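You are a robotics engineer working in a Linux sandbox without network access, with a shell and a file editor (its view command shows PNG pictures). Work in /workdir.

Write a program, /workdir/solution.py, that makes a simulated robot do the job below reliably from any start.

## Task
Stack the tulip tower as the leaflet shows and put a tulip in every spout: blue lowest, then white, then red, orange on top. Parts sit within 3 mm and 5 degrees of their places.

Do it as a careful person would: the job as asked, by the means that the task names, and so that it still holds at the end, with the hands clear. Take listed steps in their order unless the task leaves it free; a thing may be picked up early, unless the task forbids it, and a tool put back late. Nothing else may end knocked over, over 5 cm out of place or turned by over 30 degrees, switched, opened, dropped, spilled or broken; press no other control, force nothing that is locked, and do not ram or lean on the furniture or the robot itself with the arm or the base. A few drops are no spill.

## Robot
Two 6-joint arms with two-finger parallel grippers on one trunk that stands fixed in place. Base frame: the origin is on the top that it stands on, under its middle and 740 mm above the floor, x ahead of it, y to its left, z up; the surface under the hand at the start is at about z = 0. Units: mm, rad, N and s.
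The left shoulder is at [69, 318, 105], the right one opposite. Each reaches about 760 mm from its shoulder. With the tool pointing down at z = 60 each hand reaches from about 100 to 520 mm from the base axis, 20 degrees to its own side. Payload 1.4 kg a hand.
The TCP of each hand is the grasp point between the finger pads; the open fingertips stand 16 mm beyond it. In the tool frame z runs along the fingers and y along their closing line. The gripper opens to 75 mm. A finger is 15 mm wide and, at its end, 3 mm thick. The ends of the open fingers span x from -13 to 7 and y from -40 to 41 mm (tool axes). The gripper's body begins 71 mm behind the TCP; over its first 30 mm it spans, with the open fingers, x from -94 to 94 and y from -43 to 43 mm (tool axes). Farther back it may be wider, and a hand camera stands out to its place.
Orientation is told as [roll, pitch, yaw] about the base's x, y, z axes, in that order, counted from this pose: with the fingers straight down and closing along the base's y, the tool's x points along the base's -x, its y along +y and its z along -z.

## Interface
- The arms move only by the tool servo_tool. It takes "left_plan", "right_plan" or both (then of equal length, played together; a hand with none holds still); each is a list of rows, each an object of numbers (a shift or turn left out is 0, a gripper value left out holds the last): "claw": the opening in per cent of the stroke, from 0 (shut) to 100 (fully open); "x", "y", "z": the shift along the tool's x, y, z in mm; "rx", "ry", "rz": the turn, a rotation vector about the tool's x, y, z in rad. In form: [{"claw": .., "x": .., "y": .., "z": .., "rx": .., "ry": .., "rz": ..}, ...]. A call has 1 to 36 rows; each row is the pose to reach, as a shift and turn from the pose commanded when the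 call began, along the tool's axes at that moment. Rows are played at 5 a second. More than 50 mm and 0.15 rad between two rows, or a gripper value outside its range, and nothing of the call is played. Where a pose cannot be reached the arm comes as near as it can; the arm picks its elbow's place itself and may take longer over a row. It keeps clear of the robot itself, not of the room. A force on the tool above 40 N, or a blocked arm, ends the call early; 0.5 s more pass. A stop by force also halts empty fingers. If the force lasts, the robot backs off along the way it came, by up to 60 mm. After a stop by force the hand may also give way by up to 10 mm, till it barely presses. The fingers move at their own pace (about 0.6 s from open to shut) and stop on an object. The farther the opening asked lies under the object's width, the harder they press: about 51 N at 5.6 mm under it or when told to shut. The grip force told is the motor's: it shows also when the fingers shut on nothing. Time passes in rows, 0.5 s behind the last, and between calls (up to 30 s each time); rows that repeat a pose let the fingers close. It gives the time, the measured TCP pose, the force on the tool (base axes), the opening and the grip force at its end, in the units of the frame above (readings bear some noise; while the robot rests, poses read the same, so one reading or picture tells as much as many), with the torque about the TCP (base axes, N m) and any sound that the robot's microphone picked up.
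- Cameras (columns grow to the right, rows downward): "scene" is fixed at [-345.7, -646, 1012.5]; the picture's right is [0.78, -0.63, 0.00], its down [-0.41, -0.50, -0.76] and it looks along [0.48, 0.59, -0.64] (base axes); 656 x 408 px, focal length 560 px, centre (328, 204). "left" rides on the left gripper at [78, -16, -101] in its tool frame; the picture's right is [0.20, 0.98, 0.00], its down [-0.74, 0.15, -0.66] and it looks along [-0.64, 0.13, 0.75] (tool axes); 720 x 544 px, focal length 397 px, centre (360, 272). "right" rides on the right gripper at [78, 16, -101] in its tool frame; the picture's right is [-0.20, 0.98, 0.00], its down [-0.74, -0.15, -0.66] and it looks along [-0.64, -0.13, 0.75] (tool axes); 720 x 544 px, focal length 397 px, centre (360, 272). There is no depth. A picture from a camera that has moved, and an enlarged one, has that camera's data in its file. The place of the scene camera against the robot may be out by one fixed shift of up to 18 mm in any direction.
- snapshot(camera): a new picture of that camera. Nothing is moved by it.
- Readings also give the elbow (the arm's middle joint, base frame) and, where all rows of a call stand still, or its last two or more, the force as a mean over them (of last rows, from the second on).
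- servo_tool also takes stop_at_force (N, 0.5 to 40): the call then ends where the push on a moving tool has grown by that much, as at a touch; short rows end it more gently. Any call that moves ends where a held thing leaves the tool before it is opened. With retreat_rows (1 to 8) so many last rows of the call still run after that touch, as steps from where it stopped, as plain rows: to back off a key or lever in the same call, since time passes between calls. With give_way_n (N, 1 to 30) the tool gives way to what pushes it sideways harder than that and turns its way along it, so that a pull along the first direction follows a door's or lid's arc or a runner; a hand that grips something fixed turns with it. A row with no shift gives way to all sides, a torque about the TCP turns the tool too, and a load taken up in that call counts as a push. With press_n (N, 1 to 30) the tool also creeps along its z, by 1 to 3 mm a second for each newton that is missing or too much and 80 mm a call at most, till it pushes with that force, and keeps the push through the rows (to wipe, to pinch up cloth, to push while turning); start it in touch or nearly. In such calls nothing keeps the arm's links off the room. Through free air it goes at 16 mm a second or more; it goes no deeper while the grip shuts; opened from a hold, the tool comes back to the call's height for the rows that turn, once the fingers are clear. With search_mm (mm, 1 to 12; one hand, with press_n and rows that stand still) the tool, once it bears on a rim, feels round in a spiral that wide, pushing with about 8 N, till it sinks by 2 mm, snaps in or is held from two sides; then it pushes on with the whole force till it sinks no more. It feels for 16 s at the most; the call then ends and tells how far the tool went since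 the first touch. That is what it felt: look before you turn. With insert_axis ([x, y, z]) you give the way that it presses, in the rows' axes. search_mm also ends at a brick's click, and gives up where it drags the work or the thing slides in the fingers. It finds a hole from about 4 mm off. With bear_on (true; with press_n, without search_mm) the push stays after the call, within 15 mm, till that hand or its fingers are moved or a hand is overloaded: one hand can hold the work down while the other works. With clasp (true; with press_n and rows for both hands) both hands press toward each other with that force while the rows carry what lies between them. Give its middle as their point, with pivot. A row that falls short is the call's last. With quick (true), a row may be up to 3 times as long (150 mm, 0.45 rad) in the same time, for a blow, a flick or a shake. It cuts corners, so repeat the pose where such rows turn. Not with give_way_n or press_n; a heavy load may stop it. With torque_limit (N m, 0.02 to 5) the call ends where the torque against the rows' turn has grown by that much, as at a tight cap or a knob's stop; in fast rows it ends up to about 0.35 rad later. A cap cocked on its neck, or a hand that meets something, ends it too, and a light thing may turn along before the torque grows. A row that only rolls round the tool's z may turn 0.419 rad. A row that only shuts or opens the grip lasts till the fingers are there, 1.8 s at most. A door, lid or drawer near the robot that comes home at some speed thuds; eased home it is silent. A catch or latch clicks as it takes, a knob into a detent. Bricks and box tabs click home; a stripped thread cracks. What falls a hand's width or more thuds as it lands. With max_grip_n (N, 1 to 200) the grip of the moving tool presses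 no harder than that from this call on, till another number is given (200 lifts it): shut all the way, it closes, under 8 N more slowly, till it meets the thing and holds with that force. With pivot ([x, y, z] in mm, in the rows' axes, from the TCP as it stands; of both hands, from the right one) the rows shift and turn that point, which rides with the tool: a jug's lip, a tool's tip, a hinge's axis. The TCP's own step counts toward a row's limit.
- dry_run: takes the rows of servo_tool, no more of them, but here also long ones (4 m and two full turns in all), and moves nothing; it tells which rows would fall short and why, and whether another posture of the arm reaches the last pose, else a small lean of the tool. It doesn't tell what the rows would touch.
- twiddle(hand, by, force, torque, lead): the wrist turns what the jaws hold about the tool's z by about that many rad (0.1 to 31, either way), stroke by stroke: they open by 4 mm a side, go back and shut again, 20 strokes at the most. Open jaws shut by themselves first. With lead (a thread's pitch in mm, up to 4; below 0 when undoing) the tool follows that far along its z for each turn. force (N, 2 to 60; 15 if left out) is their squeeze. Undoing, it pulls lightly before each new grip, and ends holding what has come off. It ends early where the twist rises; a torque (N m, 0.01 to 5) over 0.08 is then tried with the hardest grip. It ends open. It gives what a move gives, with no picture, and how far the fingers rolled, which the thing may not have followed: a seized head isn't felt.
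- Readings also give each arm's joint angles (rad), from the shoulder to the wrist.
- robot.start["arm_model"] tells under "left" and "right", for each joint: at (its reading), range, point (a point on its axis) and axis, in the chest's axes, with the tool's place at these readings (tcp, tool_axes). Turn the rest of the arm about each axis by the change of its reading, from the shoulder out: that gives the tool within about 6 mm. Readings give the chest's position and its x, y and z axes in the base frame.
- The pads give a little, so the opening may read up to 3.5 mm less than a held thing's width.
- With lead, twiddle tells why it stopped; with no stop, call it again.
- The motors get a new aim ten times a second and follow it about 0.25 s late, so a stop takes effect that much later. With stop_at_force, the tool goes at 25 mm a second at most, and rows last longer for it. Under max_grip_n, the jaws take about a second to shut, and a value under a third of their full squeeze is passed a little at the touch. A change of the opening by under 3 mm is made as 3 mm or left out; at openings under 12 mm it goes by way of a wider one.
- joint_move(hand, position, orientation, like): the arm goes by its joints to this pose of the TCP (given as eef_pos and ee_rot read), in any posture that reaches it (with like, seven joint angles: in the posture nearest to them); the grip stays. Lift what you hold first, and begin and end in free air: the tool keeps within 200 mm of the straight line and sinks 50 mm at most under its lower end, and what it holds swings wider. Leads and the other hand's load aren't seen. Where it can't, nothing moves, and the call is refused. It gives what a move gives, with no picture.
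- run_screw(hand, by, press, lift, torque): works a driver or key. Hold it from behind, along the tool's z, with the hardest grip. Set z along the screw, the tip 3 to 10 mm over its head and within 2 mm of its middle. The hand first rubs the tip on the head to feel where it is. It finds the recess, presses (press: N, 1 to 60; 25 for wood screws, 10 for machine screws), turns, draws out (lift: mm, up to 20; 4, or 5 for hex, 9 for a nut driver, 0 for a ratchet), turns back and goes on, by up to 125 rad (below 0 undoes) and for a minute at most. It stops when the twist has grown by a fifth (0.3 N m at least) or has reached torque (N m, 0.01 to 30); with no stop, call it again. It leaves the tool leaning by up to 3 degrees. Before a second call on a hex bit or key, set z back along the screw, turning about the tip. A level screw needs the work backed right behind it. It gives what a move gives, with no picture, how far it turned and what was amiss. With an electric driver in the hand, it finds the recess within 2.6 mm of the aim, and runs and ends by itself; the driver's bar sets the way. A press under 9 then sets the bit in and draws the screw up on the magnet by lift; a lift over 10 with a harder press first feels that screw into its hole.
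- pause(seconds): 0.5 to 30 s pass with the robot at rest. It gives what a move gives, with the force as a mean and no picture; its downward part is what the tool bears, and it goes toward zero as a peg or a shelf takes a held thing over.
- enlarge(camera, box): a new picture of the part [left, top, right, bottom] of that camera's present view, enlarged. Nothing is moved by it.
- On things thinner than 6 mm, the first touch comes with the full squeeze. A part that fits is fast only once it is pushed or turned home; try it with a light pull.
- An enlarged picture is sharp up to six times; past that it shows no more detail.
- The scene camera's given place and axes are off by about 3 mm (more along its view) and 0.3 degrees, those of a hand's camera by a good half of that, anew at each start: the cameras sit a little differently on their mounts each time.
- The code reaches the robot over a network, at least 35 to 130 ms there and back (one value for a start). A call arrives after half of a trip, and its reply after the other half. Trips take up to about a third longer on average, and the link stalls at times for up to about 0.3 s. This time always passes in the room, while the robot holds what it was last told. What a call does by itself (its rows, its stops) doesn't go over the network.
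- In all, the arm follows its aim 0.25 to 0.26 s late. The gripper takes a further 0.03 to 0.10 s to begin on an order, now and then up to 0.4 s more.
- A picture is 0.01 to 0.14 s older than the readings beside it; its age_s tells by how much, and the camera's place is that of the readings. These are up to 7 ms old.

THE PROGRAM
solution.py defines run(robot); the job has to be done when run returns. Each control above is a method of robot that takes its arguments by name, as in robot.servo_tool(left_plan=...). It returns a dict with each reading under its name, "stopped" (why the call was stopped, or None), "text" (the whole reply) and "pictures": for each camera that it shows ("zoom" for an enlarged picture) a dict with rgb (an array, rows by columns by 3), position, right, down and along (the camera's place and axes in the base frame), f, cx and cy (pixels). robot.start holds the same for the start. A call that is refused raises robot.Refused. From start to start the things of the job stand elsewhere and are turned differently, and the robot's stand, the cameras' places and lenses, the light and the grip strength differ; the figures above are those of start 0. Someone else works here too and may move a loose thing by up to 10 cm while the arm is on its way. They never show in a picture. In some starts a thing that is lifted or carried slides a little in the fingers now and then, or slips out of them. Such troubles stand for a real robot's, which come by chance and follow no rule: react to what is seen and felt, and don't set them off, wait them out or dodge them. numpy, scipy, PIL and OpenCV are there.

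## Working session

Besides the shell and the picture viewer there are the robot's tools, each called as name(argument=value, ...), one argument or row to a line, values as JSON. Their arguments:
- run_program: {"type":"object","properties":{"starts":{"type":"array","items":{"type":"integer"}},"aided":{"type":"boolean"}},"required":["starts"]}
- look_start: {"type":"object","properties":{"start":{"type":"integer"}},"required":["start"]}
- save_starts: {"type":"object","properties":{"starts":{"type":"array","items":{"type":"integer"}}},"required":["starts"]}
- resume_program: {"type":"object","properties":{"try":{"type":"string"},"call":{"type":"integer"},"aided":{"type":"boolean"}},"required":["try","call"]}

Start 0 reads:
time_s: 0.0
left_eef_pos: [187.9, 629.5, 109.4]
left_ee_rot: [0.003, 0.001, 0.017]
left_wrist_force: [0.2, 0.7, 0.4]
left_ft_torque: [0.02, 0.01, -0.02]
left_finger_gap: 75.0
left_gripper_force: 0.0
left_joint angles: [-1.089, 0.386, 0.0, 1.426, 1.328, 1.574, -1.073]
left_elbow: [115.0, 406.1, 350.0]
right_eef_pos: [397.7, -294.4, 122.0]
right_ee_rot: [0.012, 0.021, -0.003]
right_wrist_force: [-0.9, 0.3, 0.2]
right_ft_torque: [0.03, -0.02, -0.01]
right_finger_gap: 75.0
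right_gripper_force: 0.0
right_joint angles: [0.009, 0.45, 0.0, 1.286, 1.426, 1.559, 0.012]
right_elbow: [194.8, -298.9, 343.0]
chest position: [0.0, 0.0, 104.8]
chest axes: [[1.0, 0.0, 0.0], [0.0, 1.0, 0.0], [0.0, 0.0, 1.0]]
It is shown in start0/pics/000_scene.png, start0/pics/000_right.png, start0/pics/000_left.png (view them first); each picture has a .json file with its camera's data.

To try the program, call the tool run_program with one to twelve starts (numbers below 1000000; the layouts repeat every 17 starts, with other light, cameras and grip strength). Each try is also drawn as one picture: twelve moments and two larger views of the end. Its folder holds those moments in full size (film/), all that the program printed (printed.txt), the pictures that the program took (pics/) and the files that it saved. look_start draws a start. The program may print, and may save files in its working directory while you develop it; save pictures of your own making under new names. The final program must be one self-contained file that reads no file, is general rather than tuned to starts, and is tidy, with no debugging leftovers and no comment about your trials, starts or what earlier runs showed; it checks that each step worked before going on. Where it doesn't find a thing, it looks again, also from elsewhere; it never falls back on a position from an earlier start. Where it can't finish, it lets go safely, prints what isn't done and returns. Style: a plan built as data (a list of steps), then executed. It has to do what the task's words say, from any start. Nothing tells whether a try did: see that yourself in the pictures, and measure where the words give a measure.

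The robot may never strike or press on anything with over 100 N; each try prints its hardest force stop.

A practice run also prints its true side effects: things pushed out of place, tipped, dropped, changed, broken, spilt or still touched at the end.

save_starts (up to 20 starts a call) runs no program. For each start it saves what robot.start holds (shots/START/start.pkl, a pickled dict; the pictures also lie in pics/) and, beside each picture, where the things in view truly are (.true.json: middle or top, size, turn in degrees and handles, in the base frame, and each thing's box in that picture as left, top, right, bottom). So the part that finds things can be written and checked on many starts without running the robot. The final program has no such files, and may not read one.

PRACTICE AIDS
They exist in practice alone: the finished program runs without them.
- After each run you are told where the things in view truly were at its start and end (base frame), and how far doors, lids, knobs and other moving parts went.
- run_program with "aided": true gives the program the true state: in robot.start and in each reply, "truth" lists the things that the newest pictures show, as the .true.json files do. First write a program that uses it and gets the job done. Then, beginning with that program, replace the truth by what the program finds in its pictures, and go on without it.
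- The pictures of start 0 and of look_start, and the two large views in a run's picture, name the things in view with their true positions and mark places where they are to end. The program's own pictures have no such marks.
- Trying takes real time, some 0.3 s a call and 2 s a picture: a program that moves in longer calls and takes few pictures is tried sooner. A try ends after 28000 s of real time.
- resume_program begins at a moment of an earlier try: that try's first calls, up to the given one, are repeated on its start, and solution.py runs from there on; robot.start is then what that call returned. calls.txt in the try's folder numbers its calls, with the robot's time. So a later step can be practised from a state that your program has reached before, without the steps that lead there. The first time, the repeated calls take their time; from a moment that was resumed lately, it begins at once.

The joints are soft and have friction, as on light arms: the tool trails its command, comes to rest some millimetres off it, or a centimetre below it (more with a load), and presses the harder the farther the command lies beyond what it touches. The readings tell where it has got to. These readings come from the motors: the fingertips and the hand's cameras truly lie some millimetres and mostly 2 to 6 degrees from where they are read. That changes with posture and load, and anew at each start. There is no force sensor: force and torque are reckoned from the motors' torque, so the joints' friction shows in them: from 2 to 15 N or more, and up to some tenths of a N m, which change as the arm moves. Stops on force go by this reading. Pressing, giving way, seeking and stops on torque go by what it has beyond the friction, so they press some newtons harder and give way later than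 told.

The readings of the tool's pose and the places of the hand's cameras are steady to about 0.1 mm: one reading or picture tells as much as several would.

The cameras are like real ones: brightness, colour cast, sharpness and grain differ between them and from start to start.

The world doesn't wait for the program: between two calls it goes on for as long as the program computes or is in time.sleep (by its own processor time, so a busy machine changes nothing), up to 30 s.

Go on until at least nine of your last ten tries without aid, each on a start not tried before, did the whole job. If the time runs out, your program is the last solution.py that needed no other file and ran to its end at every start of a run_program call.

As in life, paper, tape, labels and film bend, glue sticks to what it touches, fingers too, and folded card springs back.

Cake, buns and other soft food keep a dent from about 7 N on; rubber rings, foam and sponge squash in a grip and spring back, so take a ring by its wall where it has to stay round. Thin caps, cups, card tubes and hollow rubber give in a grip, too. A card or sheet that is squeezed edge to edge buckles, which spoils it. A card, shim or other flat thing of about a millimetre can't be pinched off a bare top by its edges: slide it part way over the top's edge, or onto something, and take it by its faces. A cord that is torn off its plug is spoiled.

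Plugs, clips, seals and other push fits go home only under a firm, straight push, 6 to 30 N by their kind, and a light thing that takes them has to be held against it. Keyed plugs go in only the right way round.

```bash
cd /workdir; ls -laR . | head -50; cat start0/pics/*.json; nproc; free -g; python3 -c "import cv2, scipy, numpy; print(cv2.__version__, scipy.__version__, numpy.__version__)"
```

```text
.:
total 16
drwxr-xr-x  4 agent agent 4096 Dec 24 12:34 .
drwxr-xr-x 22 root  root  4096 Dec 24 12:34 ..
drwxr-xr-x  2 agent agent 4096 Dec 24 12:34 pics
drwxr-xr-x  3 agent agent 4096 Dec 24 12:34 start0

./pics:
total 8
drwxr-xr-x 2 agent agent 4096 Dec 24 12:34 .
drwxr-xr-x 4 agent agent 4096 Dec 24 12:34 ..

./start0:
total 12
drwxr-xr-x 3 agent agent 4096 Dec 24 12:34 .
drwxr-xr-x 4 agent agent 4096 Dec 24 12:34 ..
drwxr-xr-x 2 agent agent 4096 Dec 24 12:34 pics

./start0/pics:
total 1476
drwxr-xr-x 2 agent agent   4096 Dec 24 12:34 .
drwxr-xr-x 3 agent agent   4096 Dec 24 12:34 ..
-rw-r--r-- 1 agent agent    195 Jan  1  1970 000_left.json
-rw-r--r-- 1 agent agent 527088 Jan  1  1970 000_left.png
-rw-r--r-- 1 agent agent    196 Jan  1  1970 000_right.json
-rw-r--r-- 1 agent agent 543984 Jan  1  1970 000_right.png
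-rw-r--r-- 1 agent agent    196 Jan  1  1970 000_scene.json
-rw-r--r-- 1 agent agent 416335 Jan  1  1970 000_scene.png
{"position": [110.3, 611.5, 210.9], "right": [-0.2214, 0.9752, 0.0038], "down": [0.7376, 0.1649, 0.6548], "along": [0.6379, 0.1478, -0.7558], "f": 397.0, "cx": 360.0, "cy": 272.0, "age_s": 0.047}{"position": [322.3, -279.9, 224.5], "right": [0.2049, 0.9787, 0.0068], "down": [0.7521, -0.1619, 0.639], "along": [0.6265, -0.1258, -0.7692], "f": 397.0, "cx": 360.0, "cy": 272.0, "age_s": 0.047}{"position": [-345.7, -646.0, 1012.5], "right": [0.7766, -0.63, 0.0], "down": [-0.4058, -0.5002, -0.7649], "along": [0.4819, 0.5941, -0.6441], "f": 560.5, "cx": 328.0, "cy": 204.0, "age_s": 0.054}2
               total        used        free      shared  buff/cache   available
Mem:               3           0           3           0           0           3
Swap:              0           0           0
4.12.0 1.16.1 2.3.5
```

View /workdir/start0/pics/000_scene.png

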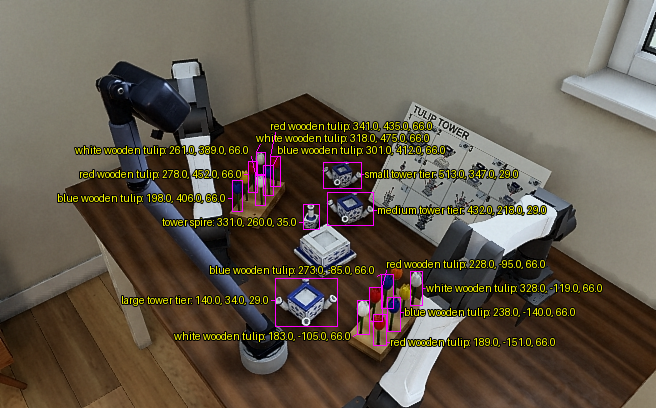

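View /workdir/start0/pics/000_right.png

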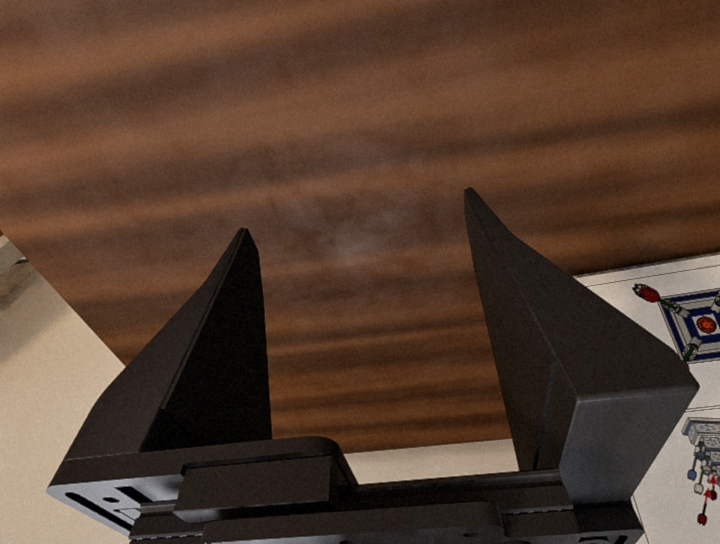

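View /workdir/start0/pics/000_left.png

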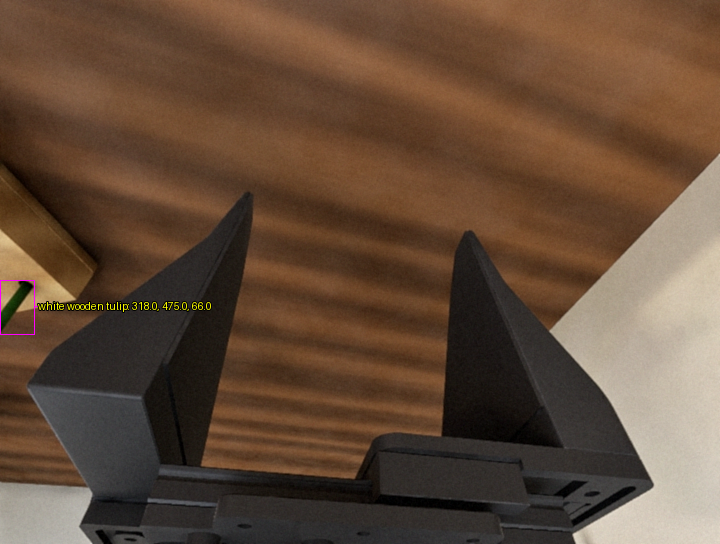

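save_starts(
  starts=[0,1,2,3,4,5,6,7,8,9,10,11,12,13,14,15,16],
)

```text
shots/0: start.pkl, pics/000_scene.true.json, pics/000_right.true.json, pics/000_left.true.json
shots/1: start.pkl, pics/000_scene.true.json, pics/000_right.true.json, pics/000_left.true.json
shots/2: start.pkl, pics/000_scene.true.json, pics/000_right.true.json, pics/000_left.true.json
shots/3: start.pkl, pics/000_scene.true.json, pics/000_right.true.json, pics/000_left.true.json
start 4: the simulator could not run this start; take another
start 5: the simulator could not run this start; take another
shots/6: start.pkl, pics/000_scene.true.json, pics/000_right.true.json, pics/000_left.true.json
shots/7: start.pkl, pics/000_scene.true.json, pics/000_right.true.json, pics/000_left.true.json
shots/8: start.pkl, pics/000_scene.true.json, pics/000_right.true.json, pics/000_left.true.json
shots/9: start.pkl, pics/000_scene.true.json, pics/000_right.true.json, pics/000_left.true.json
start 10: the simulator could not run this start; take another
start 11: the simulator could not run this start; take another
shots/12: start.pkl, pics/000_scene.true.json, pics/000_right.true.json, pics/000_left.true.json
start 13: the simulator could not run this start; take another
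shots/14: start.pkl, pics/000_scene.true.json, pics/000_right.true.json, pics/000_left.true.json
shots/15: start.pkl, pics/000_scene.true.json, pics/000_right.true.json, pics/000_left.true.json
start 16: the simulator could not run this start; take another
```

```bash
cd /workdir; ls shots/0 shots/0/pics; cat shots/0/pics/000_scene.true.json; echo; python3 -c "
import pickle
d=pickle.load(open('shots/0/start.pkl','rb'))
for k,v in d.items():
    if k=='pictures':
        for c,p in v.items(): print(c,{a:(b if a!='rgb' else b.shape) for a,b in p.items()})
    else: print(k,':',v)
"
```

```text
shots/0:
pics
start.pkl

shots/0/pics:
000_left.json
000_left.png
000_left.true.json
000_right.json
000_right.png
000_right.true.json
000_scene.json
000_scene.png
000_scene.true.json
{"time_s": 0.0, "things": [{"name": "large tower tier", "centre": [140.0, 34.0, 29.0], "size": [104.0, 104.0, 58.0], "yaw": -172.0, "tilt": 0, "foot_top_z": [0.0, 58.0], "box": [275, 278, 337, 326]}, {"name": "medium tower tier", "centre": [432.0, 218.0, 29.0], "size": [96.0, 96.0, 58.0], "yaw": -9.0, "tilt": 0, "foot_top_z": [0.0, 58.0], "box": [327, 192, 373, 225]}, {"name": "small tower tier", "centre": [513.0, 347.0, 29.0], "size": [88.0, 88.0, 58.0], "yaw": -11.0, "tilt": 0, "foot_top_z": [0.0, 58.0], "box": [323, 162, 361, 188]}, {"name": "tower spire", "centre": [331.0, 260.0, 35.0], "size": [33.0, 33.0, 70.0], "yaw": 34.0, "tilt": 0, "foot_top_z": [0.0, 70.0], "box": [303, 204, 319, 229]}, {"name": "blue wooden tulip", "centre": [198.0, 406.0, 66.0], "size": [25.0, 24.0, 115.0], "yaw": -60.0, "tilt": 2, "foot_top_z": [8.0, 124.0], "box": [232, 180, 242, 211]}, {"name": "blue wooden tulip", "centre": [273.0, -85.0, 66.0], "size": [25.0, 24.0, 115.0], "yaw": -77.0, "tilt": 2, "foot_top_z": [8.0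, 124.0], "box": [381, 274, 393, 308]}, {"name": "blue wooden tulip", "centre": [301.0, 412.0, 66.0], "size": [25.0, 24.0, 115.0], "yaw": -60.0, "tilt": 2, "foot_top_z": [8.0, 124.0], "box": [263, 165, 273, 195]}, {"name": "blue wooden tulip", "centre": [238.0, -140.0, 66.0], "size": [25.0, 24.0, 115.0], "yaw": -77.0, "tilt": 2, "foot_top_z": [8.0, 124.0], "box": [387, 297, 400, 331]}, {"name": "white wooden tulip", "centre": [261.0, 389.0, 66.0], "size": [25.0, 24.0, 115.0], "yaw": -60.0, "tilt": 2, "foot_top_z": [8.0, 124.0], "box": [255, 174, 265, 205]}, {"name": "white wooden tulip", "centre": [183.0, -105.0, 66.0], "size": [25.0, 24.0, 115.0], "yaw": -77.0, "tilt": 2, "foot_top_z": [8.0, 124.0], "box": [357, 300, 369, 334]}, {"name": "white wooden tulip", "centre": [318.0, 475.0, 66.0], "size": [25.0, 24.0, 115.0], "yaw": -60.0, "tilt": 2, "foot_top_z": [8.0, 124.0], "box": [256, 152, 265, 175]}, {"name": "white wooden tulip", "centre": [328.0, -119.0, 66.0], "size": [25.0, 24.0, 115.0], "yaw": -77.0, "tilt": 2, "foot_top_z": [8.0, 124.0], "box": [410, 271, 422, 305]}, {"name": "red wooden tulip", "centre": [278.0, 452.0, 66.0], "size": [25.0, 24.0, 115.0], "yaw": -60.0, "tilt": 2, "foot_top_z": [8.0, 124.0], "box": [248, 161, 257, 192]}, {"name": "red wooden tulip", "centre": [189.0, -151.0, 66.0], "size": [25.0, 24.0, 115.0], "yaw": -77.0, "tilt": 2, "foot_top_z": [8.0, 124.0], "box": [373, 314, 386, 345]}, {"name": "red wooden tulip", "centre": [341.0, 435.0, 66.0], "size": [25.0, 24.0, 115.0], "yaw": -60.0, "tilt": 2, "foot_top_z": [8.0, 124.0], "box": [270, 156, 280, 186]}, {"name": "red wooden tulip", "centre": [228.0, -95.0, 66.0], "size": [25.0, 24.0, 115.0], "yaw": -77.0, "tilt": 2, "foot_top_z": [8.0, 124.0], "box": [369, 287, 382, 321]}]}
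stopped : None
text : time_s: 0.0
left_eef_pos: [187.9, 629.5, 109.4]
left_ee_rot: [0.003, 0.001, 0.017]
left_wrist_force: [0.2, 0.7, 0.4]
left_ft_torque: [0.02, 0.01, -0.02]
left_finger_gap: 75.0
left_gripper_force: 0.0
left_joint angles: [-1.089, 0.386, 0.0, 1.426, 1.328, 1.574, -1.073]
left_elbow: [115.0, 406.1, 350.0]
right_eef_pos: [397.7, -294.4, 122.0]
right_ee_rot: [0.012, 0.021, -0.003]
right_wrist_force: [-0.9, 0.3, 0.2]
right_ft_torque: [0.03, -0.02, -0.01]
right_finger_gap: 75.0
right_gripper_force: 0.0
right_joint angles: [0.009, 0.45, 0.0, 1.286, 1.426, 1.559, 0.012]
right_elbow: [194.8, -298.9, 343.0]
chest position: [0.0, 0.0, 104.8]
chest axes: [[1.0, 0.0, 0.0], [0.0, 1.0, 0.0], [0.0, 0.0, 1.0]]
time_s : 0.0
left_eef_pos : [187.9, 629.5, 109.4]
left_ee_rot : [0.003, 0.001, 0.017]
left_wrist_force : [0.2, 0.7, 0.4]
left_ft_torque : [0.02, 0.01, -0.02]
left_finger_gap : 75.0
left_gripper_force : 0.0
left_joint angles : [-1.089, 0.386, 0.0, 1.426, 1.328, 1.574, -1.073]
left_elbow : [115.0, 406.1, 350.0]
right_eef_pos : [397.7, -294.4, 122.0]
right_ee_rot : [0.012, 0.021, -0.003]
right_wrist_force : [-0.9, 0.3, 0.2]
right_ft_torque : [0.03, -0.02, -0.01]
right_finger_gap : 75.0
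right_gripper_force : 0.0
right_joint angles : [0.009, 0.45, 0.0, 1.286, 1.426, 1.559, 0.012]
right_elbow : [194.8, -298.9, 343.0]
chest position : [0.0, 0.0, 104.8]
chest axes : [[1.0, 0.0, 0.0], [0.0, 1.0, 0.0], [0.0, 0.0, 1.0]]
scene {'position': array([-345.7, -646. , 1012.5]), 'right': array([ 0.7766, -0.63  ,  0.    ]), 'down': array([-0.4058, -0.5002, -0.7649]), 'along': array([ 0.4819,  0.5941, -0.6441]), 'f': 560.5, 'cx': 328.0, 'cy': 204.0, 'age_s': 0.054, 'rgb': (408, 656, 3)}
right {'position': array([ 322.3, -279.9,  224.5]), 'right': array([0.2049, 0.9787, 0.0068]), 'down': array([ 0.7521, -0.1619,  0.639 ]), 'along': array([ 0.6265, -0.1258, -0.7692]), 'f': 397.0, 'cx': 360.0, 'cy': 272.0, 'age_s': 0.047, 'rgb': (544, 720, 3)}
left {'position': array([110.3, 611.5, 210.9]), 'right': array([-0.2214,  0.9752,  0.0038]), 'down': array([0.7376, 0.1649, 0.6548]), 'along': array([ 0.6379,  0.1478, -0.7558]), 'f': 397.0, 'cx': 360.0, 'cy': 272.0, 'age_s': 0.047, 'rgb': (544, 720, 3)}
arm_model : {'left': {'at': [-1.08926, 0.38572, 0.0, 1.42576, 1.3275, 1.57446, -1.0725], 'range': [[-2.58309, 3.01942], [-1.53589, 2.05949], [0.0, 0.0], [0.03491, 3.05433], [-1.53589, 1.53589], [0.03491, 3.10669], [-2.05949, 2.05949]], 'point': [[60.0, 300.0, -40.9], [69.3, 317.7, 0.0], [69.3, 317.7, 0.0], [115.3, 405.8, 244.6], [232.1, 629.3, 244.5], [250.5, 664.5, 170.6], [232.1, 629.6, 135.2]], 'axis': [[0.0, 0.0, -1.0], [-0.8863, 0.4631, 0.0], [0.0, 0.0, 0.0], [-0.8863, 0.4631, 0.0], [-0.8863, 0.4631, 0.0], [0.4631, 0.8863, 0.0026], [0.0021, -0.004, 1.0]], 'slides': [False, False, False, False, False, False, False], 'tcp': [187.8, 629.4, 4.3], 'tool_axes': [[-0.9999, -0.0167, 0.0021], [-0.0167, 0.9999, 0.0041], [-0.0021, 0.004, -1.0]]}, 'right': {'at': [0.00908, 0.45099, 0.0, 1.28561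, 1.42506, 1.55823, 0.01292], 'range': [[-2.58309, 3.01942], [-1.53589, 2.05949], [0.0, 0.0], [0.03491, 3.05433], [-1.53589, 1.53589], [0.03491, 3.10669], [-2.05949, 2.05949]], 'point': [[60.0, -300.0, -40.9], [80.0, -299.8, 0.0], [80.0, -299.8, 0.0], [195.1, -298.7, 237.6], [446.6, -296.4, 256.4], [484.6, -296.1, 181.6], [444.4, -296.0, 147.1]], 'axis': [[0.0, 0.0, 1.0], [-0.0091, 1.0, 0.0], [0.0, 0.0, 0.0], [-0.0091, 1.0, 0.0], [-0.0091, 1.0, 0.0], [-0.9998, -0.0091, 0.0202], [-0.0203, 0.0123, -0.9997]], 'slides': [False, False, False, False, False, False, False], 'tcp': [397.7, -294.3, 17.0], 'tool_axes': [[-0.9998, 0.0039, 0.0203], [0.0041, 0.9999, 0.0123], [-0.0203, 0.0123, -0.9997]]}}
```

```bash
cd /workdir; python3 -c "
from PIL import Image
import glob
ss=[0,1,2,3,6,7,8,9,12,14,15]
for part,n in ((ss[:6],'a'),(ss[6:],'b')):
    W=Image.new('RGB',(656*2,408*3))
    for i,s in enumerate(part):
        W.paste(Image.open(f'shots/{s}/pics/000_scene.png'),((i%2)*656,(i//2)*408))
    W.save(f'/tmp/m_{n}.png')
"
```

```text
(no output)
```

View /tmp/m_a.png

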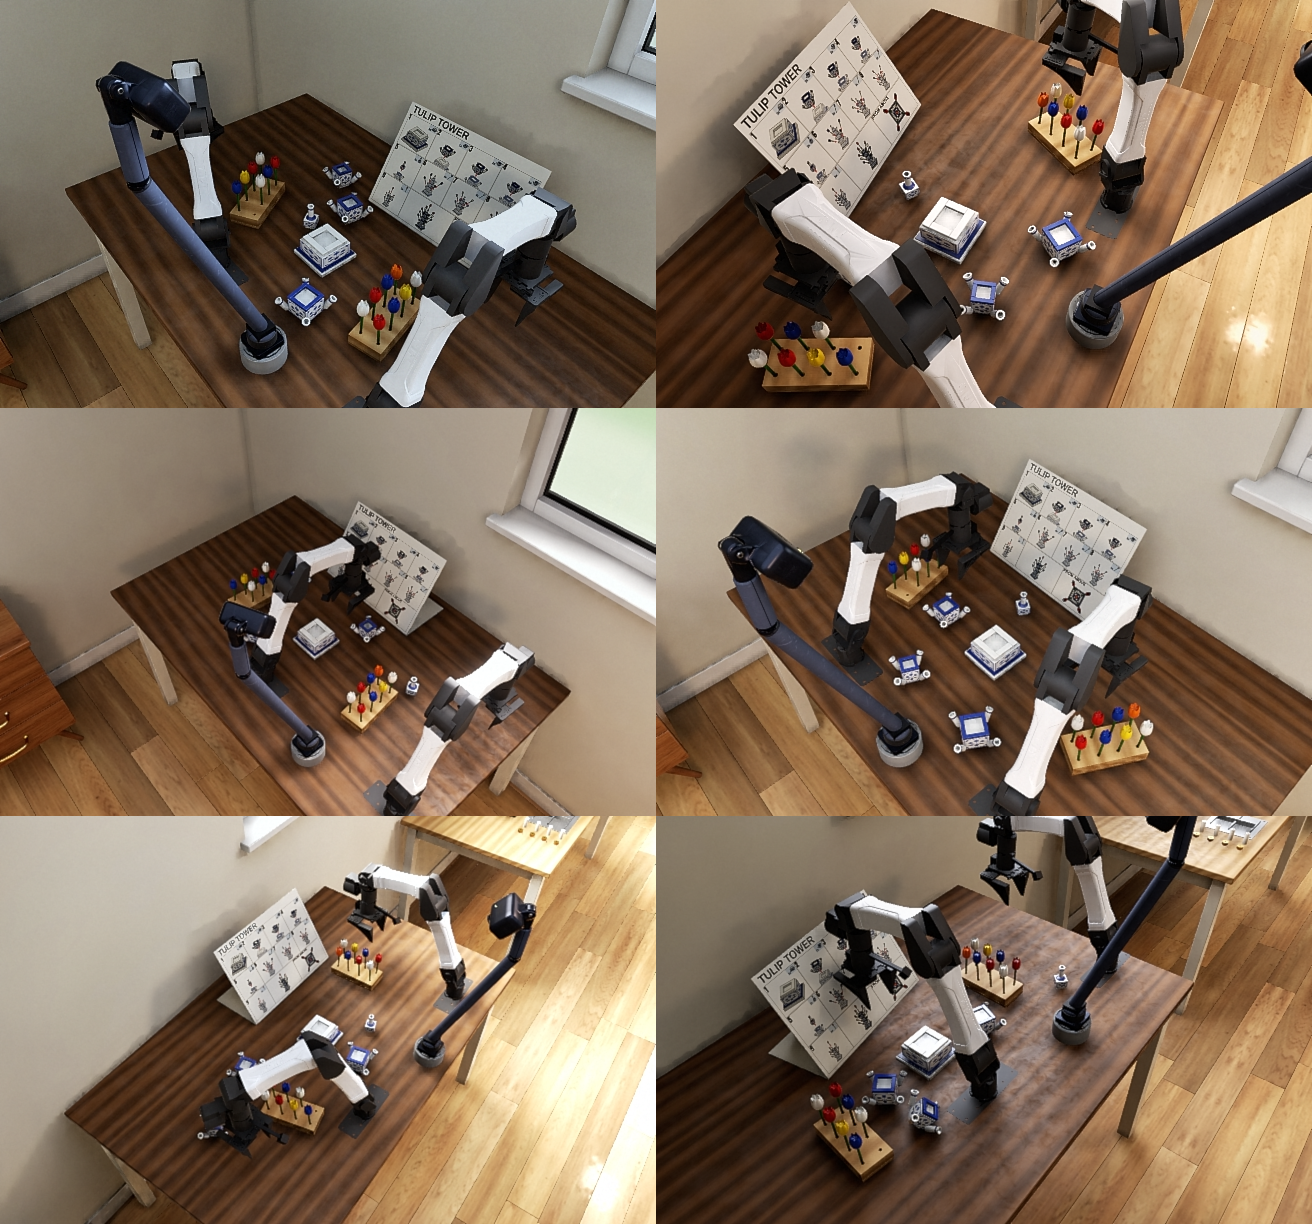

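View /tmp/m_b.png

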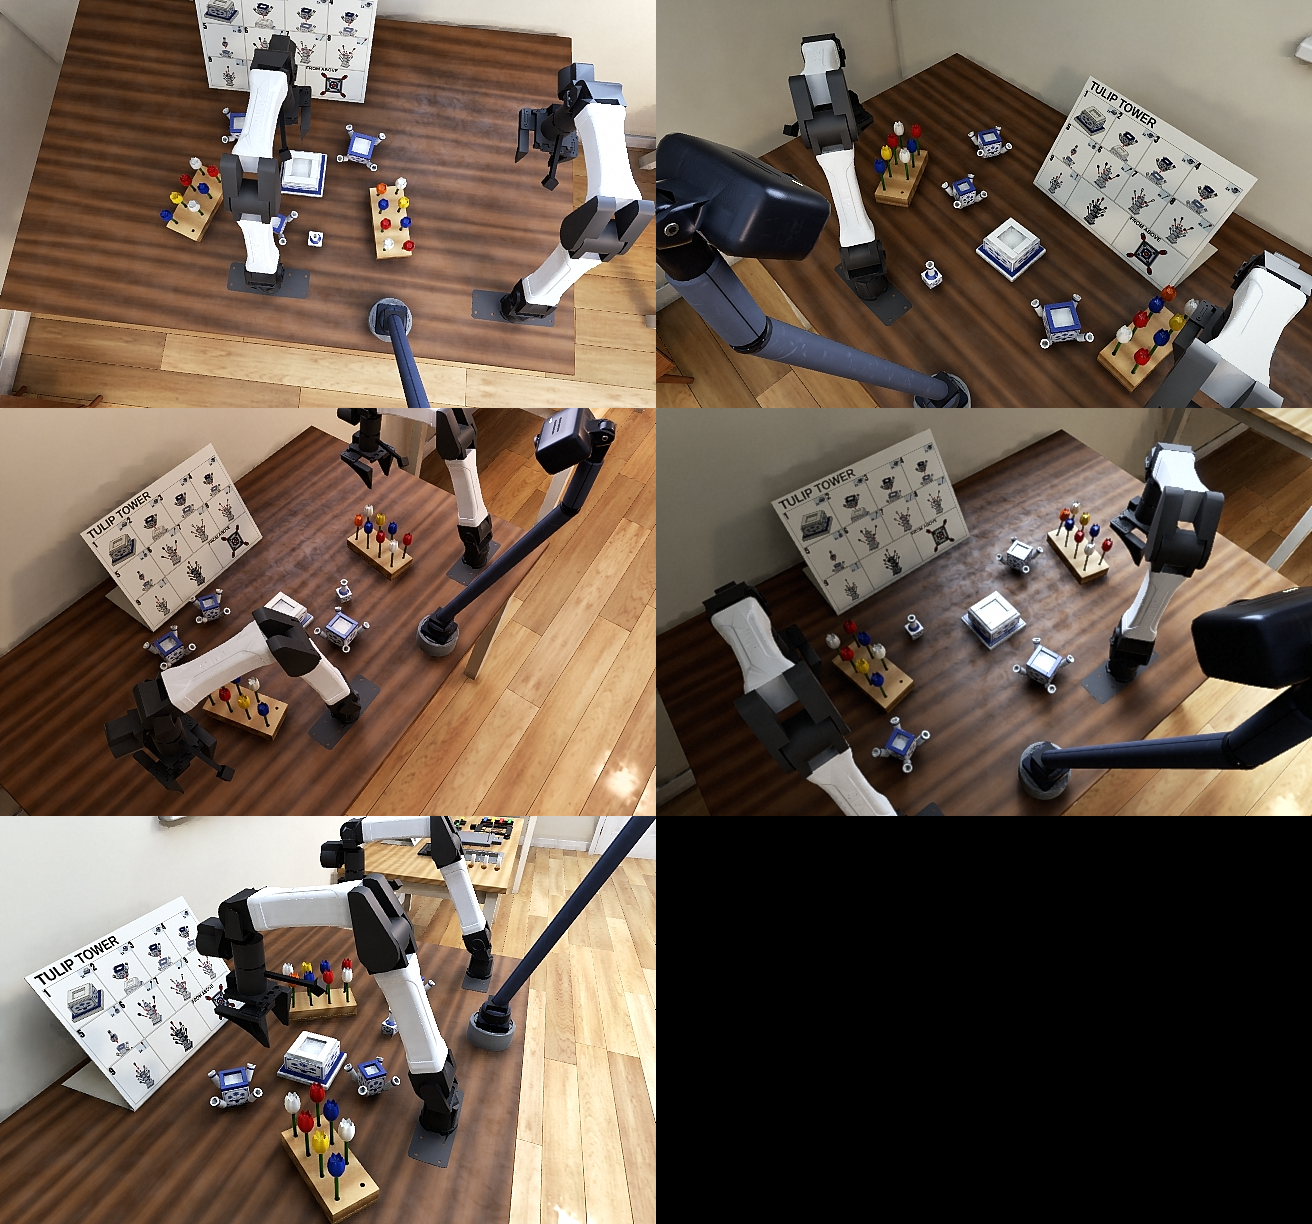

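```bash
cd /workdir; python3 -c "
import json,pickle,glob
for s in [0,1,2,3,6,7,8,9,12,14,15]:
    d=pickle.load(open(f'shots/{s}/start.pkl','rb'))
    print('==',s,d['left_eef_pos'],d['left_ee_rot'],d['right_eef_pos'],d['right_ee_rot'],d['pictures']['scene']['position'],d['pictures']['scene']['f'],d['pictures']['left']['f'],d['pictures']['right']['f'], d['arm_model']['left']['point'][0],d['arm_model']['right']['point'][0],d['chest position'])
    seen={}
    for c in ['scene','left','right']:
        for t in json.load(open(f'shots/{s}/pics/000_{c}.true.json'))['things']:
            seen[(t['name'],tuple(t['centre']))]=t
    for k,t in seen.items():
        if 'tulip' not in t['name'] or s==1: print('  ',t['name'],t['centre'],t['yaw'],t['size'],t['tilt'])
    import numpy as np
    print('   tulips',[(t['name'][0],int(t['centre'][0]),int(t['centre'][1])) for t in seen.values() if 'tulip' in t['name']])
"
```

```text
== 0 [187.9, 629.5, 109.4] [0.003, 0.001, 0.017] [397.7, -294.4, 122.0] [0.012, 0.021, -0.003] [-345.7 -646.  1012.5] 560.5 397.0 397.0 [60.0, 300.0, -40.9] [60.0, -300.0, -40.9] [0.0, 0.0, 104.8]
   large tower tier [140.0, 34.0, 29.0] -172.0 [104.0, 104.0, 58.0] 0
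   medium tower tier [432.0, 218.0, 29.0] -9.0 [96.0, 96.0, 58.0] 0
   small tower tier [513.0, 347.0, 29.0] -11.0 [88.0, 88.0, 58.0] 0
   tower spire [331.0, 260.0, 35.0] 34.0 [33.0, 33.0, 70.0] 0
   tulips [('b', 198, 406), ('b', 273, -85), ('b', 301, 412), ('b', 238, -140), ('w', 261, 389), ('w', 183, -105), ('w', 318, 475), ('w', 328, -119), ('r', 278, 452), ('r', 189, -151), ('r', 341, 435), ('r', 228, -95)]
== 1 [387.8, 220.3, 128.8] [-0.005, 0.016, -0.007] [233.8, -502.5, 123.7] [-0.025, -0.014, -0.018] [-15.1 473.1 911.4] 525.6 397.0 397.0 [60.0, 300.0, -40.9] [60.0, -300.0, -40.9] [0.0, -0.0, 104.7]
   large tower tier [121.0, -124.0, 29.0] -125.0 [104.0, 104.0, 58.0] 0
   medium tower tier [445.0, 128.0, 29.0] -6.0 [96.0, 96.0, 58.0] 0
   small tower tier [199.0, 64.0, 29.0] -160.0 [88.0, 88.0, 58.0] 0
   tower spire [474.0, -99.0, 35.0] 150.0 [33.0, 33.0, 70.0] 0
   blue wooden tulip [325.0, 295.0, 66.0] -61.0 [25.0, 24.0, 115.0] 2
   blue wooden tulip [264.0, -393.0, 66.0] -118.0 [25.0, 24.0, 115.0] 2
   blue wooden tulip [428.0, 300.0, 66.0] -61.0 [25.0, 24.0, 115.0] 2
   blue wooden tulip [202.0, -413.0, 66.0] -118.0 [25.0, 24.0, 115.0] 2
   white wooden tulip [387.0, 278.0, 66.0] -61.0 [25.0, 24.0, 115.0] 2
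   white wooden tulip [182.0, -351.0, 66.0] -118.0 [25.0, 24.0, 115.0] 2
   white wooden tulip [445.0, 363.0, 66.0] -61.0 [25.0, 24.0, 115.0] 2
   white wooden tulip [283.0, -455.0, 66.0] -118.0 [25.0, 24.0, 115.0] 2
   red wooden tulip [405.0, 340.0, 66.0] -61.0 [25.0, 24.0, 115.0] 2
   red wooden tulip [157.0, -389.0, 66.0] -118.0 [25.0, 24.0, 115.0] 2
   red wooden tulip [468.0, 323.0, 66.0] -61.0 [25.0, 24.0, 115.0] 2
   red wooden tulip [223.0, -372.0, 66.0] -118.0 [25.0, 24.0, 115.0] 2
   tulips [('b', 325, 295), ('b', 264, -393), ('b', 428, 300), ('b', 202, -413), ('w', 387, 278), ('w', 182, -351), ('w', 445, 363), ('w', 283, -455), ('r', 405, 340), ('r', 157, -389), ('r', 468, 323), ('r', 223, -372)]
== 2 [397.4, 293.9, 114.1] [-0.012, 0.012, 0.005] [397.8, -294.6, 121.6] [0.011, 0.021, -0.003] [-486.4 -646.7 1503.8] 560.5 397.0 397.0 [60.0, 300.0, -40.9] [60.0, -300.0, -40.9] [-0.0, -0.1, 105.2]
   large tower tier [151.0, 444.0, 29.0] -150.0 [104.0, 104.0, 58.0] 0
   medium tower tier [435.0, 570.0, 29.0] 47.0 [96.0, 96.0, 58.0] 0
   small tower tier [438.0, 201.0, 29.0] -93.0 [88.0, 88.0, 58.0] 0
   tower spire [383.0, -60.0, 35.0] -61.0 [33.0, 33.0, 70.0] 0
   tulips [('b', 183, 621), ('b', 263, 13), ('b', 273, 571), ('b', 222, -37), ('w', 227, 573), ('w', 171, 3), ('w', 321, 615), ('w', 313, -28), ('r', 275, 617), ('r', 171, -43), ('r', 319, 569), ('r', 217, 8)]
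== 3 [397.2, 294.7, 106.8] [-0.012, 0.012, 0.005] [388.4, -219.4, 121.1] [0.009, 0.023, 0.009] [-277.5 -610.2 1152.4] 560.5 397.0 397.0 [60.0, 300.0, -40.9] [60.0, -300.0, -40.9] [-0.1, -0.0, 105.1]
   large tower tier [140.0, -95.0, 29.0] -122.0 [104.0, 104.0, 58.0] 0
   medium tower tier [328.0, 232.0, 29.0] 179.0 [96.0, 96.0, 58.0] 0
   small tower tier [136.0, 143.0, 29.0] 65.0 [88.0, 88.0, 58.0] 0
   tower spire [502.0, 113.0, 35.0] -123.0 [33.0, 33.0, 70.0] 0
   tulips [('b', 280, 400), ('b', 368, -307), ('b', 379, 374), ('b', 305, -325), ('w', 334, 365), ('w', 287, -263), ('w', 415, 429), ('w', 386, -370), ('r', 370, 420), ('r', 261, -300), ('r', 424, 384), ('r', 328, -285)]
== 6 [206.6, 622.1, 110.0] [-0.002, 0.002, 0.014] [397.4, -294.6, 123.5] [0.012, 0.018, -0.005] [-367.8 1090.  1521.4] 560.5 397.0 397.0 [60.0, 300.0, -40.9] [60.0, -300.0, -40.9] [0.0, 0.0, 105.2]
   large tower tier [172.0, 170.0, 29.0] -77.0 [104.0, 104.0, 58.0] 0
   medium tower tier [445.0, 408.0, 29.0] -77.0 [96.0, 96.0, 58.0] 0
   small tower tier [386.0, 622.0, 29.0] -52.0 [88.0, 88.0, 58.0] 0
   tower spire [219.0, 18.0, 35.0] -69.0 [33.0, 33.0, 70.0] 0
   tulips [('b', 161, 449), ('b', 426, -148), ('b', 262, 426), ('b', 382, -196), ('w', 217, 415), ('w', 334, -152), ('w', 295, 482), ('w', 474, -192), ('r', 251, 471), ('r', 331, -198), ('r', 306, 437), ('r', 380, -150)]
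== 7 [397.4, 294.1, 114.2] [-0.011, 0.012, 0.003] [397.3, -295.5, 121.8] [0.011, 0.023, -0.005] [-456.1  968.1 1046.7] 560.5 397.0 397.0 [60.0, 300.0, -40.9] [60.0, -300.0, -40.9] [0.0, -0.0, 105.0]
   large tower tier [193.0, 143.0, 29.0] -20.0 [104.0, 104.0, 58.0] 0
   medium tower tier [229.0, 457.0, 29.0] 39.0 [96.0, 96.0, 58.0] 0
   small tower tier [114.0, 457.0, 31.0] -137.0 [88.0, 88.0, 58.0] 47
   tower spire [122.0, -141.0, 35.0] -133.0 [33.0, 33.0, 70.0] 0
   tulips [('b', 129, 626), ('b', 306, 10), ('b', 214, 569), ('b', 259, -35), ('w', 169, 575), ('w', 214, 12), ('w', 266, 609), ('w', 351, -36), ('r', 220, 615), ('r', 208, -34), ('r', 260, 563), ('r', 260, 11)]
== 8 [397.3, 294.4, 114.0] [-0.012, 0.012, 0.003] [397.7, -295.3, 121.6] [0.009, 0.021, -0.007] [  10.3  147.  1098.3] 444.4 397.0 397.0 [60.0, 300.0, -40.9] [60.0, -300.0, -40.9] [0.0, -0.0, 105.0]
   large tower tier [414.0, 108.0, 29.0] 171.0 [104.0, 104.0, 58.0] 0
   medium tower tier [441.0, 420.0, 29.0] -82.0 [96.0, 96.0, 58.0] 0
   small tower tier [198.0, 298.0, 29.0] 164.0 [88.0, 88.0, 58.0] 0
   tower spire [172.0, 197.0, 35.0] -1.0 [33.0, 33.0, 70.0] 0
   tulips [('b', 175, 540), ('b', 256, 45), ('b', 247, 467), ('b', 220, -9), ('w', 203, 482), ('w', 165, 27), ('w', 305, 496), ('w', 310, 9), ('r', 262, 510), ('r', 170, -19), ('r', 291, 452), ('r', 211, 36)]
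== 9 [197.9, 623.2, 119.5] [0.021, 0.0, 0.021] [306.0, -295.4, 125.2] [0.008, 0.016, -0.007] [-155.1 -249.3  891.3] 476.0 397.0 397.0 [60.0, 300.0, -40.9] [60.0, -300.0, -40.9] [0.0, -0.1, 104.9]
   large tower tier [270.0, -49.0, 29.0] -36.0 [104.0, 104.0, 58.0] 0
   medium tower tier [544.0, 420.0, 29.0] -116.0 [96.0, 96.0, 58.0] 0
   small tower tier [371.0, 337.0, 29.0] -107.0 [88.0, 88.0, 58.0] 0
   tower spire [161.0, 216.0, 35.0] -96.0 [33.0, 33.0, 70.0] 0
   tulips [('b', 241, 486), ('b', 385, -169), ('b', 341, 492), ('b', 335, -211), ('w', 305, 473), ('w', 293, -161), ('w', 357, 561), ('w', 427, -219), ('r', 318, 536), ('r', 284, -207), ('r', 382, 523), ('r', 339, -165)]
== 12 [186.1, 629.3, 108.8] [0.002, 0.009, 0.016] [398.3, -294.9, 122.0] [0.01, 0.021, -0.003] [-275.3  798.6 1176.2] 560.5 397.0 397.0 [60.0, 300.0, -40.9] [60.0, -300.0, -40.9] [0.0, 0.0, 105.0]
   large tower tier [191.0, 144.0, 29.0] 2.0 [104.0, 104.0, 58.0] 0
   medium tower tier [487.0, 447.0, 29.0] -9.0 [96.0, 96.0, 58.0] 0
   small tower tier [500.0, 298.0, 29.0] 61.0 [88.0, 88.0, 58.0] 0
   tower spire [265.0, 40.0, 35.0] 154.0 [33.0, 33.0, 70.0] 0
   tulips [('b', 167, 450), ('b', 308, -125), ('b', 268, 431), ('b', 255, -163), ('w', 224, 418), ('w', 217, -110), ('w', 299, 488), ('w', 346, -177), ('r', 255, 475), ('r', 205, -155), ('r', 263, -117), ('o', 349, -131)]
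== 14 [397.8, 294.8, 114.5] [-0.011, 0.01, 0.005] [202.3, -523.3, 119.9] [-0.002, -0.003, -0.01] [-126.4  246.7  915.1] 449.9 397.0 397.0 [60.0, 300.0, -40.9] [60.0, -300.0, -40.9] [0.0, -0.2, 105.0]
   large tower tier [167.0, -151.0, 29.0] 108.0 [104.0, 104.0, 58.0] 0
   medium tower tier [445.0, -324.0, 29.0] 20.0 [96.0, 96.0, 58.0] 0
   small tower tier [213.0, 192.0, 29.0] -63.0 [88.0, 88.0, 58.0] 0
   tower spire [434.0, 17.0, 35.0] -91.0 [33.0, 33.0, 70.0] 0
   tulips [('b', 326, 163), ('b', 397, -446), ('b', 425, 136), ('b', 342, -480), ('w', 380, 127), ('w', 307, -425), ('w', 461, 190), ('w', 431, -501), ('r', 416, 181), ('r', 292, -469), ('r', 470, 145), ('r', 352, -436)]
== 15 [397.7, 294.1, 114.4] [-0.012, 0.01, 0.005] [397.9, -294.6, 122.0] [0.012, 0.019, -0.005] [ 35.4 888.4 626.7] 439.5 397.0 397.0 [60.0, 300.0, -40.9] [60.0, -300.0, -40.9] [-0.1, -0.1, 104.9]
   large tower tier [224.0, -104.0, 29.0] -26.0 [104.0, 104.0, 58.0] 0
   medium tower tier [441.0, 396.0, 29.0] -141.0 [96.0, 96.0, 58.0] 0
   small tower tier [203.0, 270.0, 29.0] 44.0 [88.0, 88.0, 58.0] 0
   tower spire [219.0, 70.0, 35.0] 165.0 [33.0, 33.0, 70.0] 0
   tulips [('b', 171, 538), ('b', 423, 78), ('b', 217, 446), ('b', 409, 15), ('w', 180, 474), ('w', 345, 29), ('w', 281, 455), ('w', 486, 64), ('r', 245, 483), ('r', 366, -13), ('r', 254, 418), ('r', 384, 53)]
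```

look_start(
  start=1,
)

```text
time_s: 0.0
left_eef_pos: [387.8, 220.3, 128.8]
left_ee_rot: [-0.005, 0.016, -0.007]
left_wrist_force: [0.1, 0.2, -0.5]
left_ft_torque: [-0.01, 0.01, -0.01]
left_finger_gap: 74.9
left_gripper_force: 0.1
left_joint angles: [0.208, 0.44, 0.0, 1.272, 1.442, 1.564, 0.202]
left_elbow: [190.1, 272.8, 343.8]
right_eef_pos: [233.8, -502.5, 123.7]
right_ee_rot: [-0.025, -0.014, -0.018]
right_wrist_force: [1.2, 0.6, -0.4]
right_ft_torque: [-0.03, 0.05, -0.01]
right_finger_gap: 74.9
right_gripper_force: 0.0
right_joint angles: [-0.745, 0.073, 0.0, 1.752, 1.29, 1.58, -0.73]
right_elbow: [88.9, -326.9, 368.0]
chest position: [0.0, -0.0, 104.7]
chest axes: [[1.0, 0.0, 0.0], [0.0, 1.0, 0.0], [0.0, 0.0, 1.0]]
pictures: runs/002_start1/pics/000_scene.png, runs/002_start1/pics/000_right.png, runs/002_start1/pics/000_left.png
```

View /workdir/runs/002_start1/pics/000_scene.png

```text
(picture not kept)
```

```bash
cd /workdir; cat > solution.py <<'E'
import numpy as np
def run(robot):
    r=robot.enlarge(camera='scene',box=[75,0,270,215])
    r=robot.enlarge(camera='scene',box=[75,40,185,150])
    r=robot.enlarge(camera='scene',box=[150,0,260,110])
    r=robot.enlarge(camera='scene',box=[110,110,220,220])
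    r=robot.enlarge(camera='scene',box=[170,60,280,170])
    r=robot.enlarge(camera='scene',box=[240,165,350,275])
    r=robot.enlarge(camera='scene',box=[360,190,460,280])
    r=robot.enlarge(camera='scene',box=[85,305,225,400])
    print(r['text']); print({k:v for k,v in r['pictures']['zoom'].items() if k!='rgb'}, r['pictures']['zoom']['rgb'].shape, r['pictures'].keys())
    print(robot.start.get('truth'))
    print([m for m in dir(robot)])
E
```

```text
(no output)
```

run_program(
  starts=[1],
  aided=true,
)

```text
start 1: the program ran to its end; ended at 1 s after 8 calls; force stops 0; side effects: none; picture: runs/003_start1/film.png
truly, at the start (base frame, mm): large tower tier middle [121.0, -124.0, 29.0], turned -125.0 degrees; medium tower tier middle [445.0, 128.0, 29.0], turned -6.0 degrees; small tower tier middle [199.0, 64.0, 29.0], turned -160.0 degrees; tower spire middle [474.0, -99.0, 35.0], turned 150.0 degrees; blue wooden tulip middle [325.0, 295.0, 66.0], turned -61.0 degrees; blue wooden tulip middle [264.0, -393.0, 66.0], turned -118.0 degrees; blue wooden tulip middle [428.0, 300.0, 66.0], turned -61.0 degrees; blue wooden tulip middle [202.0, -413.0, 66.0], turned -118.0 degrees; white wooden tulip middle [387.0, 278.0, 66.0], turned -61.0 degrees; white wooden tulip middle [182.0, -351.0, 66.0], turned -118.0 degrees; white wooden tulip middle [445.0, 363.0, 66.0], turned -61.0 degrees; white wooden tulip middle [283.0, -455.0, 66.0], turned -118.0 degrees; red wooden tulip middle [405.0, 340.0, 66.0], turned -61.0 degrees; red wooden tulip middle [157.0, -389.0, 66.0], turned -118.0 degrees; red wooden tulip middle [468.0, 323.0, 66.0], turned -61.0 degrees; red wooden tulip middle [223.0, -372.0, 66.0], turned -118.0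 degrees
truly, at the end (base frame, mm): large tower tier middle [121.0, -124.0, 29.0], turned -125.0 degrees; medium tower tier middle [445.0, 128.0, 29.0], turned -6.0 degrees; small tower tier middle [199.0, 64.0, 29.0], turned -160.0 degrees; tower spire middle [474.0, -99.0, 35.0], turned 150.0 degrees; blue wooden tulip middle [325.0, 295.0, 66.0], turned -61.0 degrees; blue wooden tulip middle [264.0, -393.0, 66.0], turned -118.0 degrees; blue wooden tulip middle [428.0, 300.0, 66.0], turned -61.0 degrees; blue wooden tulip middle [202.0, -413.0, 66.0], turned -118.0 degrees; white wooden tulip middle [387.0, 278.0, 66.0], turned -61.0 degrees; white wooden tulip middle [182.0, -351.0, 66.0], turned -118.0 degrees; white wooden tulip middle [445.0, 363.0, 66.0], turned -61.0 degrees; white wooden tulip middle [283.0, -455.0, 66.0], turned -118.0 degrees; red wooden tulip middle [405.0, 340.0, 66.0], turned -61.0 degrees; red wooden tulip middle [157.0, -389.0, 66.0], turned -118.0 degrees; red wooden tulip middle [468.0, 323.0, 66.0], turned -61.0 degrees; red wooden tulip middle [223.0, -372.0, 66.0], turned -118.0 degrees
.0, 58.0]}, {'name': 'small tower tier', 'centre': [199.0, 64.0, 29.0], 'size': [88.0, 88.0, 58.0], 'yaw': -160.0, 'tilt': 0, 'foot_top_z': [0.0, 58.0]}, {'name': 'tower spire', 'centre': [474.0, -99.0, 35.0], 'size': [33.0, 33.0, 70.0], 'yaw': 150.0, 'tilt': 0, 'foot_top_z': [0.0, 70.0]}, {'name': 'blue wooden tulip', 'centre': [325.0, 295.0, 66.0], 'size': [25.0, 24.0, 115.0], 'yaw': -61.0, 'tilt': 2, 'foot_top_z': [8.0, 124.0]}, {'name': 'blue wooden tulip', 'centre': [264.0, -393.0, 66.0], 'size': [25.0, 24.0, 115.0], 'yaw': -118.0, 'tilt': 2, 'foot_top_z': [8.0, 124.0]}, {'name': 'blue wooden tulip', 'centre': [428.0, 300.0, 66.0], 'size':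 [25.0, 24.0, 115.0], 'yaw': -61.0, 'tilt': 2, 'foot_top_z': [8.0, 124.0]}, {'name': 'blue wooden tulip', 'centre': [202.0, -413.0, 66.0], 'size': [25.0, 24.0, 115.0], 'yaw': -118.0, 'tilt': 2, 'foot_top_z': [8.0, 124.0]}, {'name': 'white wooden tulip', 'centre': [387.0, 278.0, 66.0], 'size': [25.0, 24.0, 115.0], 'yaw': -61.0, 'tilt': 2, 'foot_top_z': [8.0, 124.0]}, {'name': 'white wooden tulip', 'centre': [182.0, -351.0, 66.0], 'size': [25.0, 24.0, 115.0], 'yaw': -118.0, 'tilt': 2, 'foot_top_z': [8.0, 124.0]}, {'name': 'white wooden tulip', 'centre': [445.0, 363.0, 66.0], 'size': [25.0, 24.0, 115.0], 'yaw': -61.0, 'tilt': 2, 'foot_top_z': [8.0, 124.0]}, {'name': 'white wooden tulip', 'centre': [283.0, -455.0, 66.0], 'size': [25.0, 24.0, 115.0], 'yaw': -118.0, 'tilt': 2, 'foot_top_z': [8.0, 124.0]}, {'name': 'red wooden tulip', 'centre': [405.0, 340.0, 66.0], 'size': [25.0, 24.0, 115.0], 'yaw': -61.0, 'tilt': 2, 'foot_top_z': [8.0, 124.0]}, {'name': 'red wooden tulip', 'centre': [157.0, -389.0, 66.0], 'size': [25.0, 24.0, 115.0], 'yaw': -118.0, 'tilt': 2, 'foot_top_z': [8.0, 124.0]}, {'name': 'red wooden tulip', 'centre': [468.0, 323.0, 66.0], 'size': [25.0, 24.0, 115.0], 'yaw': -61.0, 'tilt': 2, 'foot_top_z': [8.0, 124.0]}, {'name': 'red wooden tulip', 'centre': [223.0, -372.0, 66.0], 'size': [25.0, 24.0, 115.0], 'yaw': -118.0, 'tilt': 2, 'foot_top_z': [8.0, 124.0]}]
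['Refused', '__class__', '__delattr__', '__dict__', '__dir__', '__doc__', '__eq__', '__firstlineno__', '__format__', '__ge__', '__getattr__', '__getattribute__', '__getstate__', '__gt__', '__hash__', '__init__', '__init_subclass__', '__le__', '__lt__', '__module__', '__ne__', '__new__', '__reduce__', '__reduce_ex__', '__repr__', '__setattr__', '__sizeof__', '__static_attributes__', '__str__', '__subclasshook__', '__weakref__', '_answer', '_n', 'start']
```

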